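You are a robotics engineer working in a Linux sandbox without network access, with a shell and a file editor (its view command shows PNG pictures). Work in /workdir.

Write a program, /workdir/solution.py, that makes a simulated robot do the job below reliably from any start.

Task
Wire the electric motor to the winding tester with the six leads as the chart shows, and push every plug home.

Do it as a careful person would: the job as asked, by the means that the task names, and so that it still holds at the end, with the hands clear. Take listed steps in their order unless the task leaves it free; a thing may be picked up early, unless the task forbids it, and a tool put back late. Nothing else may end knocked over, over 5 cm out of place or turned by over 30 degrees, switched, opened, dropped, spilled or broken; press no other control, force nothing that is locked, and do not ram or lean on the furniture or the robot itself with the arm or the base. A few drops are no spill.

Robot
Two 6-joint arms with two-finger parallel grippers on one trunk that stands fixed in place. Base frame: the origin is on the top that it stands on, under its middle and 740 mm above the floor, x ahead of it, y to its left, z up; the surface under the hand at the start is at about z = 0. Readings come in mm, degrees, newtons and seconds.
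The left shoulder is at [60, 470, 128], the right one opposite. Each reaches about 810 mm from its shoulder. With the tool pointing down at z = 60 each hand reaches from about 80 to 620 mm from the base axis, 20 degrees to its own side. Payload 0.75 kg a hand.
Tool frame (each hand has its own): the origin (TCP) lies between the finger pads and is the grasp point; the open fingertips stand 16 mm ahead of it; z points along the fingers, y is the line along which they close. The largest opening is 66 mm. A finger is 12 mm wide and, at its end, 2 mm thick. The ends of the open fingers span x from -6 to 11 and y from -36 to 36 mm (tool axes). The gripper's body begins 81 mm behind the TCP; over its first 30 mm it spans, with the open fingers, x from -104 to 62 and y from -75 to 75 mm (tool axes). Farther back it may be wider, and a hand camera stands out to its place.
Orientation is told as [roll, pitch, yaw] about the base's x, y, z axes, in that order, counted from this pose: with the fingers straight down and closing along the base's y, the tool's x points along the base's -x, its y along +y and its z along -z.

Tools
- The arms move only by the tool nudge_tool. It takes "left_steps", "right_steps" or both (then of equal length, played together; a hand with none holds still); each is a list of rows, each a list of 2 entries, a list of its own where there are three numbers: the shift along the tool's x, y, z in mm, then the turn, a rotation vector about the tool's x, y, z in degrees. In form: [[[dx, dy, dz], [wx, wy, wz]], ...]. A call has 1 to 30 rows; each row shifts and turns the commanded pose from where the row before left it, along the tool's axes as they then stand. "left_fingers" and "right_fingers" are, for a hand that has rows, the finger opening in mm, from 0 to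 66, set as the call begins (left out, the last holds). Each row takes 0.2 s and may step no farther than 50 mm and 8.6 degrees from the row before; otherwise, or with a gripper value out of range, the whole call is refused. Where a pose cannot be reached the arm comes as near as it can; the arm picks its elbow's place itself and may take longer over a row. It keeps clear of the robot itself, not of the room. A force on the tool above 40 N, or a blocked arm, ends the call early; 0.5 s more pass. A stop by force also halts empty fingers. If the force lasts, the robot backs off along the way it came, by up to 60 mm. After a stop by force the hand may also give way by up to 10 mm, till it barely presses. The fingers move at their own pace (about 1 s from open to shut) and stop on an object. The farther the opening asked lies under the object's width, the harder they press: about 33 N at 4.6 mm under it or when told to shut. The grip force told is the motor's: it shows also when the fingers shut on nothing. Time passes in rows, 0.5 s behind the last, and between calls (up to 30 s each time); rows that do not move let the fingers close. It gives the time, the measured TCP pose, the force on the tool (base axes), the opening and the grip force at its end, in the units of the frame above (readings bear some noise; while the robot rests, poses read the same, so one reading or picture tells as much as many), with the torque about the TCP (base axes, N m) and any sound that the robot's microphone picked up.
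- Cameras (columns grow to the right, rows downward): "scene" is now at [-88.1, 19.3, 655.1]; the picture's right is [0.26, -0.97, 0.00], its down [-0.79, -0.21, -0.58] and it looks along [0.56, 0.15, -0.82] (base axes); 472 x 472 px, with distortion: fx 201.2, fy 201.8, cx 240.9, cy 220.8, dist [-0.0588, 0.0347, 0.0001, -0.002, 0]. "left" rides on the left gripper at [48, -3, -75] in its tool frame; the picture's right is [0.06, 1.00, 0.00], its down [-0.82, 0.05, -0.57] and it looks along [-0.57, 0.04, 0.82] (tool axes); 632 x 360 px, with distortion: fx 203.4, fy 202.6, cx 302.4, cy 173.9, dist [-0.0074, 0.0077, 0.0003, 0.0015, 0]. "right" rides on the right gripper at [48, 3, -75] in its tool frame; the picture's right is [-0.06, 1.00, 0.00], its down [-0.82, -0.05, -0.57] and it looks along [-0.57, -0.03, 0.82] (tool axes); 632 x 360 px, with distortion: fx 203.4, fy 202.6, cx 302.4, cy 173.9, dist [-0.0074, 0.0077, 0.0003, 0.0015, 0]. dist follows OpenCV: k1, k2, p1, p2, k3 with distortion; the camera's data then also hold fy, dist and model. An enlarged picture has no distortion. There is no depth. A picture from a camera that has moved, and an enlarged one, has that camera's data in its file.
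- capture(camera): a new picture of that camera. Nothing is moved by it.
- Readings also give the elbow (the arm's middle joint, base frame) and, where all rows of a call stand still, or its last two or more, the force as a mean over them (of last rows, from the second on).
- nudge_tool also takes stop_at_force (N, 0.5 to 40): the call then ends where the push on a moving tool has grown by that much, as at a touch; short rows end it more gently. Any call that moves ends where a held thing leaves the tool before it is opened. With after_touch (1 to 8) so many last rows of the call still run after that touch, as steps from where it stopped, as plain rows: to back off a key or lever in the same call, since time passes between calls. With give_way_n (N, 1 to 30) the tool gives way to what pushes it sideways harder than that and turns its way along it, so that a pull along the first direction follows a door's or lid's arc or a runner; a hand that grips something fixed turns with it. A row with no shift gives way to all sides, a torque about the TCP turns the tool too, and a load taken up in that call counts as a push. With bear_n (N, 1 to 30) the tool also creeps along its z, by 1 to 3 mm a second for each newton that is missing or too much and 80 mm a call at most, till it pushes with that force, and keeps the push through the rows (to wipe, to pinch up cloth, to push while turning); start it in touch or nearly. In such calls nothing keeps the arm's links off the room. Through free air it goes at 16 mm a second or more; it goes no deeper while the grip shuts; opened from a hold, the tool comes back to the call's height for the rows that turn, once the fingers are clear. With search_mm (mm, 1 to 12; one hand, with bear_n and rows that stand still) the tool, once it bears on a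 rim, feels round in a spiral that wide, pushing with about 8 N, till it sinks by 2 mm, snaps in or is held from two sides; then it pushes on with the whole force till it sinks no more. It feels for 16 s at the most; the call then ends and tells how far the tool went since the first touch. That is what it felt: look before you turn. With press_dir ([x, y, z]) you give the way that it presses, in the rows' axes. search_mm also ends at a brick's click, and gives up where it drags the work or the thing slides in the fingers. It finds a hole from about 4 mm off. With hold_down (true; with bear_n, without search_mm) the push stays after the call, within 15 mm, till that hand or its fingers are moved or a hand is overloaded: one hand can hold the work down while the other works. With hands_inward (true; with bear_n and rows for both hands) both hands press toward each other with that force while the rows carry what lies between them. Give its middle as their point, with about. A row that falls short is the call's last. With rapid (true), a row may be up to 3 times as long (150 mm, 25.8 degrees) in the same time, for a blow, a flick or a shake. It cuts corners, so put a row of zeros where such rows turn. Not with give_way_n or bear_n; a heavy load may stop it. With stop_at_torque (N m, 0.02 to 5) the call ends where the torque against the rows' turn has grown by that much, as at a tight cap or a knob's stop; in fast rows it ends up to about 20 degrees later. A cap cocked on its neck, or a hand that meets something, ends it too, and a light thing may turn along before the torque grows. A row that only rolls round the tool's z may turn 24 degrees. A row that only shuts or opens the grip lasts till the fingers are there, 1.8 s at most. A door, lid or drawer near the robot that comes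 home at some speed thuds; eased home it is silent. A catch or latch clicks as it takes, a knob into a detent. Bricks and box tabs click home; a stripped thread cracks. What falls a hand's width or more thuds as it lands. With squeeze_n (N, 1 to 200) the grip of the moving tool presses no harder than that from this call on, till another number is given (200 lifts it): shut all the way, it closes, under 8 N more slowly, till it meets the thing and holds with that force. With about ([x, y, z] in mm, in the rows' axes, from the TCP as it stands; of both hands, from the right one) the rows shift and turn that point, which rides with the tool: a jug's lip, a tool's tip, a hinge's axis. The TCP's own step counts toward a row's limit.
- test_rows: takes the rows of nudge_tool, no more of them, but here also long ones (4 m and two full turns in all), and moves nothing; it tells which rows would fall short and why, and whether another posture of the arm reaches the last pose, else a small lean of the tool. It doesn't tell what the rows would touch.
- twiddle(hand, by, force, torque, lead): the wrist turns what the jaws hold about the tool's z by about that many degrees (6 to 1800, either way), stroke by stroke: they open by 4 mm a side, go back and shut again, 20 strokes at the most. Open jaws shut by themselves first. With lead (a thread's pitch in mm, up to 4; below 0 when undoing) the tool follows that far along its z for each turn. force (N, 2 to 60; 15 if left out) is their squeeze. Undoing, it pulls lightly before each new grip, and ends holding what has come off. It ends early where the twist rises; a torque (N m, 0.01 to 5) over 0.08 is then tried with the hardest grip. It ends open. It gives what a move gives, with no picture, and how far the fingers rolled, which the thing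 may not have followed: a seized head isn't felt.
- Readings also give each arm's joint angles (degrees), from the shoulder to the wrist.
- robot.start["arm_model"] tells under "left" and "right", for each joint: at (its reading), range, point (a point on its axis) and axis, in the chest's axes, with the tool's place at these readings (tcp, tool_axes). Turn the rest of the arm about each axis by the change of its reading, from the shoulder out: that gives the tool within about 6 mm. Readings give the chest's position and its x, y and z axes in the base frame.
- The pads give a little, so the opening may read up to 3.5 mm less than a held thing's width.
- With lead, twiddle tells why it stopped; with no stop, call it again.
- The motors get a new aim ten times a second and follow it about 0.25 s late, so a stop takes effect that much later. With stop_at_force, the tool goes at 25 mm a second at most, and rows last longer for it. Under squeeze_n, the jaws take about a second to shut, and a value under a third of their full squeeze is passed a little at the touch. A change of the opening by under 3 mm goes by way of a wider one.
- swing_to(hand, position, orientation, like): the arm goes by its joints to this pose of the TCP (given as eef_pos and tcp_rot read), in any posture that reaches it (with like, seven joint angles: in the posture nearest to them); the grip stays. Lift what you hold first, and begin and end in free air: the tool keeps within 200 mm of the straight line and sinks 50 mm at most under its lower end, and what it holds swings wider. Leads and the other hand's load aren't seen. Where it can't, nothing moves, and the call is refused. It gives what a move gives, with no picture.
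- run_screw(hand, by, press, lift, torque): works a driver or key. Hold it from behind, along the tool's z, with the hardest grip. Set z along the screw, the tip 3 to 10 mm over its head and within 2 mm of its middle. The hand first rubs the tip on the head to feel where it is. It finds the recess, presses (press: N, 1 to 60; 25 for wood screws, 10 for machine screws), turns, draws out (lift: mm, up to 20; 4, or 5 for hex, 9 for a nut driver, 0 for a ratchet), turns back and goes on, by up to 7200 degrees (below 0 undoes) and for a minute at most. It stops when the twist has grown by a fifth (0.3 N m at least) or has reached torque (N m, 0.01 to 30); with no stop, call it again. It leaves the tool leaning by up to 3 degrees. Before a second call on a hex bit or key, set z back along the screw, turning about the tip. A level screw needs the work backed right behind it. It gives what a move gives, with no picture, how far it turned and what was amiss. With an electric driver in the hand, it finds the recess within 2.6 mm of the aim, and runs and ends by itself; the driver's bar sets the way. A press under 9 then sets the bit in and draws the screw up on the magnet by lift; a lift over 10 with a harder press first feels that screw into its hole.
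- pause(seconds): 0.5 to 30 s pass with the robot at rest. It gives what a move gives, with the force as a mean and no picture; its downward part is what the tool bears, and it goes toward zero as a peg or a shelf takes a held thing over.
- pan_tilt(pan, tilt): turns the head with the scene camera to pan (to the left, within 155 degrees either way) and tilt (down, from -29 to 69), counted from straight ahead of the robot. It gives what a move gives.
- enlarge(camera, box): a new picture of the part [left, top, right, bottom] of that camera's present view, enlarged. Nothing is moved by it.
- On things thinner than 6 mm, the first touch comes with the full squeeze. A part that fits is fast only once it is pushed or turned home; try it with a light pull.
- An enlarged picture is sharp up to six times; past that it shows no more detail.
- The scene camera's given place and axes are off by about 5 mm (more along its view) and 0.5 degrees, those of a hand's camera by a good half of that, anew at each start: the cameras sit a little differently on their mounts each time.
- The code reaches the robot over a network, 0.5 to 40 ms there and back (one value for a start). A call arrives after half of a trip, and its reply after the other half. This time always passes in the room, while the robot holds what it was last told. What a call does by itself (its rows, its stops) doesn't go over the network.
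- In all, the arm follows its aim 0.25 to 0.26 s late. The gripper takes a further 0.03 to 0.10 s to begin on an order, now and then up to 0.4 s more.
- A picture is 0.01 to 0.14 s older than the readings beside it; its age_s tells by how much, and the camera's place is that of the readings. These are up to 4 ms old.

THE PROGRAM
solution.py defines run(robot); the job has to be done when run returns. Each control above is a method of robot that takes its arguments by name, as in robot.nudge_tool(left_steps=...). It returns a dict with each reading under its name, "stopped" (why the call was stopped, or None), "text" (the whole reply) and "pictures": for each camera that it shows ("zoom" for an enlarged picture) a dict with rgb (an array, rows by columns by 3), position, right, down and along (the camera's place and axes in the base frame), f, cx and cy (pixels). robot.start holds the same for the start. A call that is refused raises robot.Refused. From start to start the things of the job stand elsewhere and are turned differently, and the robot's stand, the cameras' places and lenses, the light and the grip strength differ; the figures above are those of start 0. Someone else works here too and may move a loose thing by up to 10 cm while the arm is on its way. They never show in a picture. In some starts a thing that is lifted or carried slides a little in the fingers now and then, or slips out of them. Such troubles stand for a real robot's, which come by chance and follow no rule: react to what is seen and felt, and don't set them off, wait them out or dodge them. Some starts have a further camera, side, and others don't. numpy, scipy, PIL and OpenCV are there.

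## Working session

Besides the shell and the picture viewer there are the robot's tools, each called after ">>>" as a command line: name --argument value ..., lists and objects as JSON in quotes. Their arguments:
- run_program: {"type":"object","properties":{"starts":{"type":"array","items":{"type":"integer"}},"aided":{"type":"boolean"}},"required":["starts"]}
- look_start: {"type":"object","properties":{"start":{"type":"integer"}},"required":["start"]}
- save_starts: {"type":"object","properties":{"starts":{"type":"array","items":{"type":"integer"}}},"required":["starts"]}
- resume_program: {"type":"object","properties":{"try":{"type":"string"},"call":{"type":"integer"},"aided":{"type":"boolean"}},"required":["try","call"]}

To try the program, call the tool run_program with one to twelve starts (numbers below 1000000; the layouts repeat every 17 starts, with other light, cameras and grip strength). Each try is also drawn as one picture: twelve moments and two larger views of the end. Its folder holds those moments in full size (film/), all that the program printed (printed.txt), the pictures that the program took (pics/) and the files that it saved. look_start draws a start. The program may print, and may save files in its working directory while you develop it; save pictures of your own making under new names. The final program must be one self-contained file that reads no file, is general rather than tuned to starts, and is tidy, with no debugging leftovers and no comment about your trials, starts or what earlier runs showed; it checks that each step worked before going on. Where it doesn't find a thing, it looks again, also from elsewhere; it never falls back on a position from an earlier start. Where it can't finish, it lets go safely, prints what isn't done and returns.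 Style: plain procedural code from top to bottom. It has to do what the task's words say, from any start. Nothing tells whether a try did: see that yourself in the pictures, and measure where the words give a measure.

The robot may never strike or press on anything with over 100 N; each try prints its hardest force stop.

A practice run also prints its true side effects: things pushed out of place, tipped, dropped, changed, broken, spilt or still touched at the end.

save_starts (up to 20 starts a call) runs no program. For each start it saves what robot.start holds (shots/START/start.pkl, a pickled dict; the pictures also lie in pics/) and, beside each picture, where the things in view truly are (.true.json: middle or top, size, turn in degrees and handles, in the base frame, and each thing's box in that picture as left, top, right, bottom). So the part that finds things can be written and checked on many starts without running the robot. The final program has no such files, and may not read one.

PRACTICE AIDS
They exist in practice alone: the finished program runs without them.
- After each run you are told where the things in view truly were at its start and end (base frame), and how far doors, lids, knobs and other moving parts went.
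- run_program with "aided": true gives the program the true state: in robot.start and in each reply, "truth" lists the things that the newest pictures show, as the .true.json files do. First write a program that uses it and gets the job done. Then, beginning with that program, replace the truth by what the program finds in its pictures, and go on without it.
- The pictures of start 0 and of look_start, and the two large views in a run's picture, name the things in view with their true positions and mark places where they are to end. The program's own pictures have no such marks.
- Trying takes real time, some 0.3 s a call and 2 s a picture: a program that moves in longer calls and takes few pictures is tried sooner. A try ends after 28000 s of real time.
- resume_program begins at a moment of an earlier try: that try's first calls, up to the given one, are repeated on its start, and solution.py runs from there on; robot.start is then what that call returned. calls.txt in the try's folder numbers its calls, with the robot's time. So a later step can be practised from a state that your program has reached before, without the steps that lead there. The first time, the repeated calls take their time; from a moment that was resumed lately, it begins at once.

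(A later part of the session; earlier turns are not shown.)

```bash
cd /workdir && ls src runs | tail -50 && wc -l src/*.py
```

```text
040_start19
041_start19
042_start33
042_start36
042_start39
042_start44
043_start40
043_start42
043_start43
043_start45
043_start46
043_start47
043_start48
043_start49
044_start49
045_start49
046_start51
046_start52
046_start53
046_start54
046_start55
046_start58
046_start59
046_start60
046_start61
046_start64
046_start66
046_start67
047_start101
047_start70
047_start72
047_start73
047_start74
047_start78
047_start79
047_start80
047_start81
047_start82
047_start83
047_start84

src:
p1_arm.py
p2_face.py
p3_calib.py
p4_room.py
p5_plug.py
p6_pick.py
p7_insert.py
p8_job.py
  207 src/p1_arm.py
  181 src/p2_face.py
  121 src/p3_calib.py
  164 src/p4_room.py
  164 src/p5_plug.py
  208 src/p6_pick.py
  202 src/p7_insert.py
  191 src/p8_job.py
 1438 total
```

```bash
cd /workdir && cat src/p1*.py src/p2*.py
```

```text
"""Wire the motor to the winding tester. Lengths are in mm, angles in degrees.

Both arms are first calibrated on the socket faces of the two devices. The right arm then plugs each lead into the
tester and the left arm plugs its other end into the motor. Every plug is measured in the fingers before it is pushed
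in, and is looked at afterwards.
"""
from itertools import islice, product

import cv2
import numpy as np
from scipy.optimize import least_squares

UP = np.array([0., 0., 1.])
JOINTS = [0, 1, 3, 4, 5, 6]
LEAN = 11.31                           # of the upper arm when the shoulder reads zero
CAMERA = np.array([48., 0., -75.])     # tool frame
TIP = np.array([9.6, 0., 16.])         # leading corner of the fingertips, tool frame


# ---------------------------------------------------------------- geometry

def unit(v):
    return np.asarray(v, float) / np.linalg.norm(v)


def score_of(trial):
    return trial[0]


def turn(vector):
    return cv2.Rodrigues(np.radians(np.asarray(vector, float)))[0]


def turn_of(matrix):
    return np.degrees(cv2.Rodrigues(matrix)[0].ravel())


def about_y(angle):
    c, s = np.cos(np.radians(angle)), np.sin(np.radians(angle))
    return np.array([[c, 0, s], [0, 1, 0], [-s, 0, c]])


def about_z(angle):
    c, s = np.cos(np.radians(angle)), np.sin(np.radians(angle))
    return np.array([[c, -s, 0], [s, c, 0], [0, 0, 1]])


def heading(v):
    return np.degrees(np.arctan2(v[1], v[0]))


def turn_onto(a, b):
    """The least turn that brings one direction onto another."""
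    axis = np.cross(a, b)
    return turn(axis * np.degrees(np.arctan2(np.linalg.norm(axis), a @ b)) / (np.linalg.norm(axis) + 1e-12))


def tool_axes(yaw, tilt, lean=0.):
    """Fingers down, tilted forward along the heading yaw and leant about that heading."""
    return about_z(yaw) @ turn([lean, 0, 0]) @ about_y(180 - tilt)


def links(arm, q):
    """The tool's place and axes, and a point on and the direction of each joint's axis."""
    upper, fore, hand = arm["lengths"]
    a = about_z(q[0])
    b = a @ about_y(q[1] + q[2])
    c = b @ about_z(q[3])
    axes = c @ about_y(q[4]) @ about_z(q[5])
    elbow = arm["shoulder"] + upper * (a @ about_y(q[1] + LEAN))[:, 2]
    wrist = elbow + fore * b[:, 2]
    return (wrist + hand * axes[:, 2], axes,
            np.array([arm["shoulder"], arm["shoulder"], elbow, wrist, wrist, wrist]),
            np.array([a[:, 2], a[:, 1], a[:, 1], b[:, 2], c[:, 1], axes[:, 2]]))


def forward(arm, q):
    return links(arm, q)[:2]


def postures(arm, place, axes):
    """The joint angles that give a pose, whatever the joints' ranges."""
    upper, fore, hand = arm["lengths"]
    d = place - hand * axes[:, 2] - arm["shoulder"]
    r = np.linalg.norm(d)
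    if not 60 < r < upper + fore - 0.1:
        return []
    slope = np.degrees(np.arctan2(np.hypot(d[0], d[1]), d[2]))
    first = slope - np.degrees(np.arccos((upper**2 + r**2 - fore**2) / (2 * upper * r))) - LEAN
    second = slope + np.degrees(np.arccos((fore**2 + r**2 - upper**2) / (2 * fore * r)))
    w = (about_z(heading(d)) @ about_y(second)).T @ axes
    return [np.array([heading(d), first, second - first, heading(s * w[:2, 2]),
                      s * np.degrees(np.arccos(np.clip(w[2, 2], -1, 1))),
                      heading([-s * w[2, 0], s * w[2, 1]])]) for s in (1, -1)]


def nearest_posture(arm, place, axes, near):
    found = [near + (q - near + 180) % 360 - 180 for q in postures(arm, place, axes)]
    return min(found, key=lambda q: np.abs(q - near).sum(), default=None)


def joint_room(arm, q):
    """How far a true posture stays from the joints' ends and from a stretched wrist."""
    read = q - arm["offset"]
    return min((read - arm["range"][:, 0]).min(), (arm["range"][:, 1] - read).min(), q[4] - 15)


def inverse(arm, place, axes, room=3.):
    found = postures(arm, place, axes)
    if not found:
        return None
    q = (found[0] - arm["offset"] + 180) % 360 - 180 + arm["offset"]
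    return q if joint_room(arm, q) >= room else None


# ---------------------------------------------------------------- the arms

def make_arm(robot, name):
    model = robot.start["arm_model"][name]
    points = np.array(model["point"]) + robot.start["chest position"]
    ends = [points[1], points[3], points[5], np.add(model["tcp"], robot.start["chest position"])]
    side = 1 if name == "left" else -1
    arm = dict(robot=robot, name=name, side=side, shoulder=points[1],
               lengths=np.round(np.linalg.norm(np.diff(ends, axis=0), axis=1)),
               range=np.array(model["range"])[JOINTS], signs=np.array([-side, 1, 1, -side, 1, -side]),
               offset=np.zeros(6), mount=np.zeros(6), heard="")
    take_readings(arm, robot.start)
    arm["aim"] = aim_for(arm, arm["read"], 0)
    return arm


def take_readings(arm, reply):
    name = arm["name"]
    roll, pitch, yaw = reply[name + "_tcp_rot"]
    arm["read pose"] = (np.array(reply[name + "_eef_pos"]),
                        about_z(yaw) @ about_y(pitch) @ turn([roll, 0, 0]) @ about_y(180))
    angles = np.array(reply[name + "_joint angles"])[JOINTS] * arm["signs"]
    finer = nearest_posture(arm, *arm["read pose"], angles)
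    arm["read"] = angles if finer is None or np.abs(finer - angles).max() > 2 else finer
    arm["force"] = np.array(reply[name + "_ft_force"])
    arm["width"] = reply[name + "_grip_width"]
    arm["heard"] += str(reply.get("heard", ""))


def posture(arm):
    return arm["read"] + arm["offset"]


def pose(arm):
    return forward(arm, posture(arm))


def friction_band(arm, q):
    """By how much the aim must lead each joint, moving down and moving up, against sag and friction."""
    _, axes, points, _ = links(arm, q)
    middles = np.array([points[1:3].mean(0), points[2:4].mean(0), points[3] + 85 * axes[:, 2]])
    load = (middles - points[1]) @ about_z(q[0])[:, 0] @ [0.0078, 0.0078, 0.0088]
    return (np.array([-0.15, -0.28 - 0.28 * load, -0.74, -0.12, -0.2, -0.15]),
            np.array([0.15, 0.33 - 0.08 * load, -0.02, 0.12, 0.2, 0.15]))


def aim_for(arm, q, step):
    """The aim that leaves the arm in the true posture q after a step of its joints."""
    down, up = friction_band(arm, q)
    return q - arm["offset"] + (up + down) / 2 + np.clip(step / 0.05, -1, 1) * (up - down) / 2


def rows_through(arm, aims):
    """Rows that carry the commanded pose through these joint aims."""
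    rows = []
    for a, b in zip([arm["aim"]] + aims, aims):
        count = 1
        while True:
            poses = [forward(arm, a + (b - a) * i / count) for i in range(count + 1)]
            steps = np.array([[one[1].T @ (two[0] - one[0]), turn_of(one[1].T @ two[1])]
                              for one, two in zip(poses, poses[1:])])
            if (np.linalg.norm(steps, axis=2) < [49, 8.4]).all():
                break
            count += 1
        rows += steps.tolist()
    return rows


def send(arm, aims, fingers=None, rest=0, **options):
    """Move through joint aims. Tells whether the call ran to its end."""
    rows = rows_through(arm, aims) + [[[0, 0, 0], [0, 0, 0]]] * rest
    if fingers is not None:
        options[arm["name"] + "_fingers"] = fingers
    for i in range(0, len(rows), 30):
        reply = arm["robot"].nudge_tool(**{arm["name"] + "_steps": rows[i:i + 30]}, **options)
        take_readings(arm, reply)
        if reply["stopped"]:
            print("   ", arm["name"], "hand:", reply["stopped"])
            arm["aim"] = arm["read"].copy()
            return False
    arm["aim"] = aims[-1] if aims else arm["aim"]
    return True


def follow(arm, path, fingers=None, rest=0, free=True, **options):
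    """Move through true postures. A miss in free air tells how far the aim is off what it is taken for."""
    aims = [aim_for(arm, q, q - last) for last, q in zip([posture(arm)] + path, path)]
    if not send(arm, aims, fingers, rest, **options):
        return False
    if free:
        arm["aim"] = arm["aim"] - 0.75 * np.clip(path[-1] - posture(arm), -2, 2)
    return True


# ---------------------------------------------------------------- pictures

def camera_of(arm, q, on_tool):
    """The hand camera's true place and axes in a true posture."""
    place, axes = forward(arm, q)
    return dict(at=place + axes @ (on_tool["at"] + arm["mount"][:3]),
                axes=axes @ turn(arm["mount"][3:]) @ on_tool["axes"])


def camera_on_tool(arm, shot):
    place, axes = arm["read pose"]
    u, _, v = np.linalg.svd(np.c_[shot["right"], shot["down"], shot["along"]])
    return dict(at=axes.T @ (shot["position"] - place), axes=axes.T @ u @ v,
                f=shot["f"], middle=np.array([shot["cx"], shot["cy"]]))


def project(pic, points):
    c = (points - pic["at"]) @ pic["axes"]
    return c[..., :2] / np.maximum(c[..., 2:], 1.) * pic["f"] + pic["middle"]


def scale_at(pic, point):
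    return pic["f"] / max((point - pic["at"]) @ pic["axes"][:, 2], 1.)


def picture(arm, target, half_width):
    """An enlarged picture that shows half_width to either side of a place."""
    view = dict(arm["lens"], **camera_of(arm, posture(arm), arm["lens"]))
    size = arm["frame"]
    half = np.clip(half_width * scale_at(view, target), size[0] / 12, size[0] / 2) * size / size[0]
    middle = np.clip(project(view, target), half, size - half)
    box = [int(v) for v in np.r_[middle - half, middle + half]]
    shot = arm["robot"].enlarge(camera=arm["name"], box=box)["pictures"]["zoom"]
    lens = dict(camera_on_tool(arm, shot), at=arm["lens"]["at"], axes=arm["lens"]["axes"])
    return dict(lens, **camera_of(arm, posture(arm), lens), image=shot["rgb"].astype(np.float32))


def normals_to(directions):
    return np.c_[-directions[:, 1], directions[:, 0]] / (np.linalg.norm(directions, axis=1)[:, None] + 1e-9)


def sample(image, pixels, fill):
    pixels = pixels.astype(np.float32)
    return cv2.remap(image, pixels[..., 0], pixels[..., 1], cv2.INTER_LINEAR, borderValue=(fill,) * 3)


def plane_view(pic, middle, right, down, size, scale, image=None):
    """The picture laid onto a plane, and the place of its first pixel."""
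    width, height = int(size[0] * scale), int(size[1] * scale)
    corner = middle - (right * (width - 1) + down * (height - 1)) / 2 / scale
    lens = np.array([[pic["f"], 0, pic["middle"][0]], [0, pic["f"], pic["middle"][1]], [0, 0, 1]])
    mapping = lens @ pic["axes"].T @ np.c_[right / scale, down / scale, corner - pic["at"]]
    return cv2.warpPerspective(pic["image"] if image is None else image, mapping, (width, height),
                               flags=cv2.INTER_LINEAR | cv2.WARP_INVERSE_MAP), corner


def find_edges(pic, pixels, normals, gap, reach, contrast):
    """Offsets along the outward normals to edges whose log(inside / outside) is like contrast."""
    n, g = int(np.ceil(2 * reach)), max(2, round(2 * gap))
    t = np.arange(-n - 2 * g, n + 2 * g + 1) / 2
    lines = sample(pic["image"], pixels[:, None] + normals[:, None] * t[:, None], -1e6)
    lines = cv2.blur(lines, (g | 1, 1))
    inside, outside = lines[:, g:-3 * g], lines[:, 3 * g:-g]
    ratio = np.log(np.maximum(inside, 0) + 8) - np.log(np.maximum(outside, 0) + 8)
    size = np.linalg.norm(contrast, axis=1)[:, None]
    along = np.einsum("ijk,ik->ij", ratio, contrast) / size
    across = np.sqrt(np.maximum((ratio**2).sum(2) - along**2, 0))
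    alike = ((np.minimum(inside, outside).min(2) >= 0) & (along > 0.35 * size)
             & (along < 1.7 * size + 0.1) & (across < 0.12 + 0.3 * along))
    slope = np.einsum("ijk,ik->ij", lines[:, 2 * g - 1:-2 * g - 1] - lines[:, 2 * g + 1:1 - 2 * g], contrast)
    score = np.where(alike, slope * np.exp(-0.5 * (t[2 * g:-2 * g] / reach)**2), 0)
    best, rows = np.clip(score.argmax(1), 1, 2 * n - 1), np.arange(len(pixels))
    a, b, c = slope[rows, best - 1], slope[rows, best], slope[rows, best + 1]
    found = (score[rows, best] > 0) & (b >= 0.97 * np.maximum(a, c))
    return t[best + 2 * g] + 0.25 * np.clip((a - c) / np.minimum(a - 2 * b + c, -1e-6), -2, 2), found


def pose_step(pic, points, normals, offsets, found, pivot, tolerance, stiffness, pull):
    """The shift and turn about pivot that best bring model points onto their edges, and which agree."""
    pixels = project(pic, points)
    moves = list(np.eye(3)) + [np.radians(np.cross(e, points - pivot)) for e in np.eye(3)]
    slopes = np.array([((project(pic, points + m / 100) - pixels) * normals).sum(1) * 100 for m in moves]).T
    step = np.zeros(6)
    for width in tolerance * np.array([4, 2, 1, 1]):
        weights = found / (1 + ((offsets - slopes @ step) / width)**2)**2
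        step = np.linalg.solve(slopes.T @ (slopes * weights[:, None]) + stiffness,
                               slopes.T @ (weights * offsets) + stiffness @ pull)
    return step, found & (np.abs(offsets - slopes @ step) < tolerance)


def fit_outline(pic, outline, place, axes, reaches, stiffness):
    """Fit a model's edges (points, directions with the inside on their left, contrasts) to a picture."""
    points, directions, contrast = outline
    total = np.zeros(6)
    for reach in reaches:
        world, scale = place + points @ axes.T, scale_at(pic, place)
        pixels = project(pic, world)
        normals = normals_to(project(pic, world + 0.1 * directions @ axes.T) - pixels)
        offsets, found = find_edges(pic, pixels, normals, max(1.5, 0.6 * scale), max(2, reach * scale), contrast)
        step, agree = pose_step(pic, world, normals, offsets, found, place, max(0.7, reach * scale / 4),
                                np.diag(np.repeat(stiffness, 3)), -total)
        place, axes, total = place + step[:3], turn(step[3:]) @ axes, total + step
    return place, axes, agree


# ---------------------------------------------------------------- the two faces with sockets

# A face's axes are right, up and out; its colours are as seen in plain light. Its views are given as distance, tilt
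# and yaw, its rolls are the sides from which a hand may hold a plug, push is the most force for one.
TESTER = dict(name="tester", labels="1 2 3 4 5 6".split(), label_at=25, radius=12., border=(-114, 114, -35, 59),
              sockets=np.array([[37. * (i - 2.5), 0, 0] for i in range(6)]),
              axes=np.array([[0., 0, -1], [-1, 0, 0], [0, 1, 0]]), height=43., unrest=(0.5, 0.3, 0.3),
              ground=(125, 125, 113), rim=(45, 70, 90),
              discs=[(78, 48, 35), (128, 28, 25), (32, 32, 32), (138, 112, 18), (97, 100, 103), (28, 55, 108)],
              far=(450, 35, 40), views=[(270, 38, 15), (300, 45, -15), (330, 30, 40)],
              rolls=(-15, -22, -8, -30, 0, -38, 10, -45), push=16, droop=0.5, plugged={}, home=set())
MOTOR = dict(name="motor", labels="W2 U2 V2 U1 V1 W1".split(), label_at=-19, radius=8.5, border=(-58, 58, -56, 40),
             sockets=np.array([[u, v, 0.] for v in (23, -23) for u in (-38, 0, 38)]),
             axes=np.array([[0., 1, 0], [-1, 0, 0], [0, 0, 1]]), height=146., unrest=(0.7, 0.7, 2),
             ground=(205, 203, 180), rim=(75, 110, 135), discs=[(48, 52, 52)] * 6,
             far=(400, 25, -45), views=[(220, 25, -60), (230, 30, -10), (260, 10, -85)],
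             rolls=(110, 120, 100, 130, 90, 140, 200, 190, 210, 160, 170), push=28, droop=0.2, plugged={}, home=set())


def face_template(face, scale):
    left, right, bottom, top = face["border"]
    image = np.full((4 * (top - bottom + 8), 4 * (right - left + 8), 3), face["rim"], np.uint8)
    image[16:-16, 16:-16] = face["ground"]
    for (u, v, _), colour, label in zip(face["sockets"], face["discs"], face["labels"]):
        x, y = int(4 * (u - left + 4)), int(4 * (top - v + 4))
        cv2.circle(image, (x, y), int(4 * face["radius"]), colour, -1)
        (width, height), _ = cv2.getTextSize(label, 0, 2.4, 8)
        cv2.putText(image, label, (x - width // 2, y - 4 * face["label_at"] + height // 2 - 3), 0, 2.4, (40,) * 3, 8)
    image = cv2.resize(image.astype(np.float32), None, fx=scale / 4, fy=scale / 4, interpolation=cv2.INTER_AREA)
    return cv2.GaussianBlur(image, (0, 0), 1.5 * scale)


def circle_outline(middle, radius, contrast, count=36):
    a = np.arange(count) * 2 * np.pi / count
    ring = np.c_[np.cos(a), np.sin(a), 0 * a]
    return middle + radius * ring, np.cross(UP, ring), np.tile(contrast, (count, 1))


def line_outline(start, end, contrast, count=24):
    return (np.linspace(start, end, count + 2)[1:-1], np.tile(unit(np.subtract(end, start)), (count, 1)),
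            np.tile(contrast, (count, 1)))


def joined(outlines):
    return [np.vstack(part) for part in zip(*outlines)]


def face_outline(face):
    left, right, bottom, top = face["border"]
    corners = [(left, bottom, 0), (left, top, 0), (right, top, 0), (right, bottom, 0)]
    return joined([circle_outline(socket, face["radius"], np.log(np.divide(colour, face["ground"])))
                   for socket, colour in zip(face["sockets"], face["discs"])]
                  + [line_outline(corners[i - 1], corners[i], np.log(np.divide(face["rim"], face["ground"])))
                     for i in range(4)])


def find_face(pic, face, guess, needed=0.7, spread=30):
    """Search for a face round a guessed place. Gives its place and axes, or None."""
    scale, trials = 0.4, []
    template = face_template(face, scale)
    image = cv2.GaussianBlur(pic["image"], (0, 0), 1.2 * scale_at(pic, guess))
    for yaw in range(-spread, spread + 1, 6):
        axes = about_z(yaw) @ face.get("turned", face["axes"])
        for far in 1.05**np.arange(-7, 8):
            view, corner = plane_view(pic, pic["at"] + (guess - pic["at"]) * far, axes[:, 0], -axes[:, 1],
                                      (520, 380), scale, image)
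            _, score, _, (x, y) = cv2.minMaxLoc(cv2.matchTemplate(view, template, cv2.TM_CCOEFF_NORMED))
            shift = [x / scale + 4 - face["border"][0], -y / scale - 4 - face["border"][3], 0]
            trials.append((score, corner + axes @ shift, axes))
    for _, place, axes in sorted(trials, key=score_of, reverse=True)[:6]:
        place, axes, agree = fit_outline(pic, face_outline(face), place, axes, (6, 6, 4, 3, 2, 1.2, 1.2), (0.01, 0.05))
        if agree.mean() > needed:
            return place, axes
    return None
```

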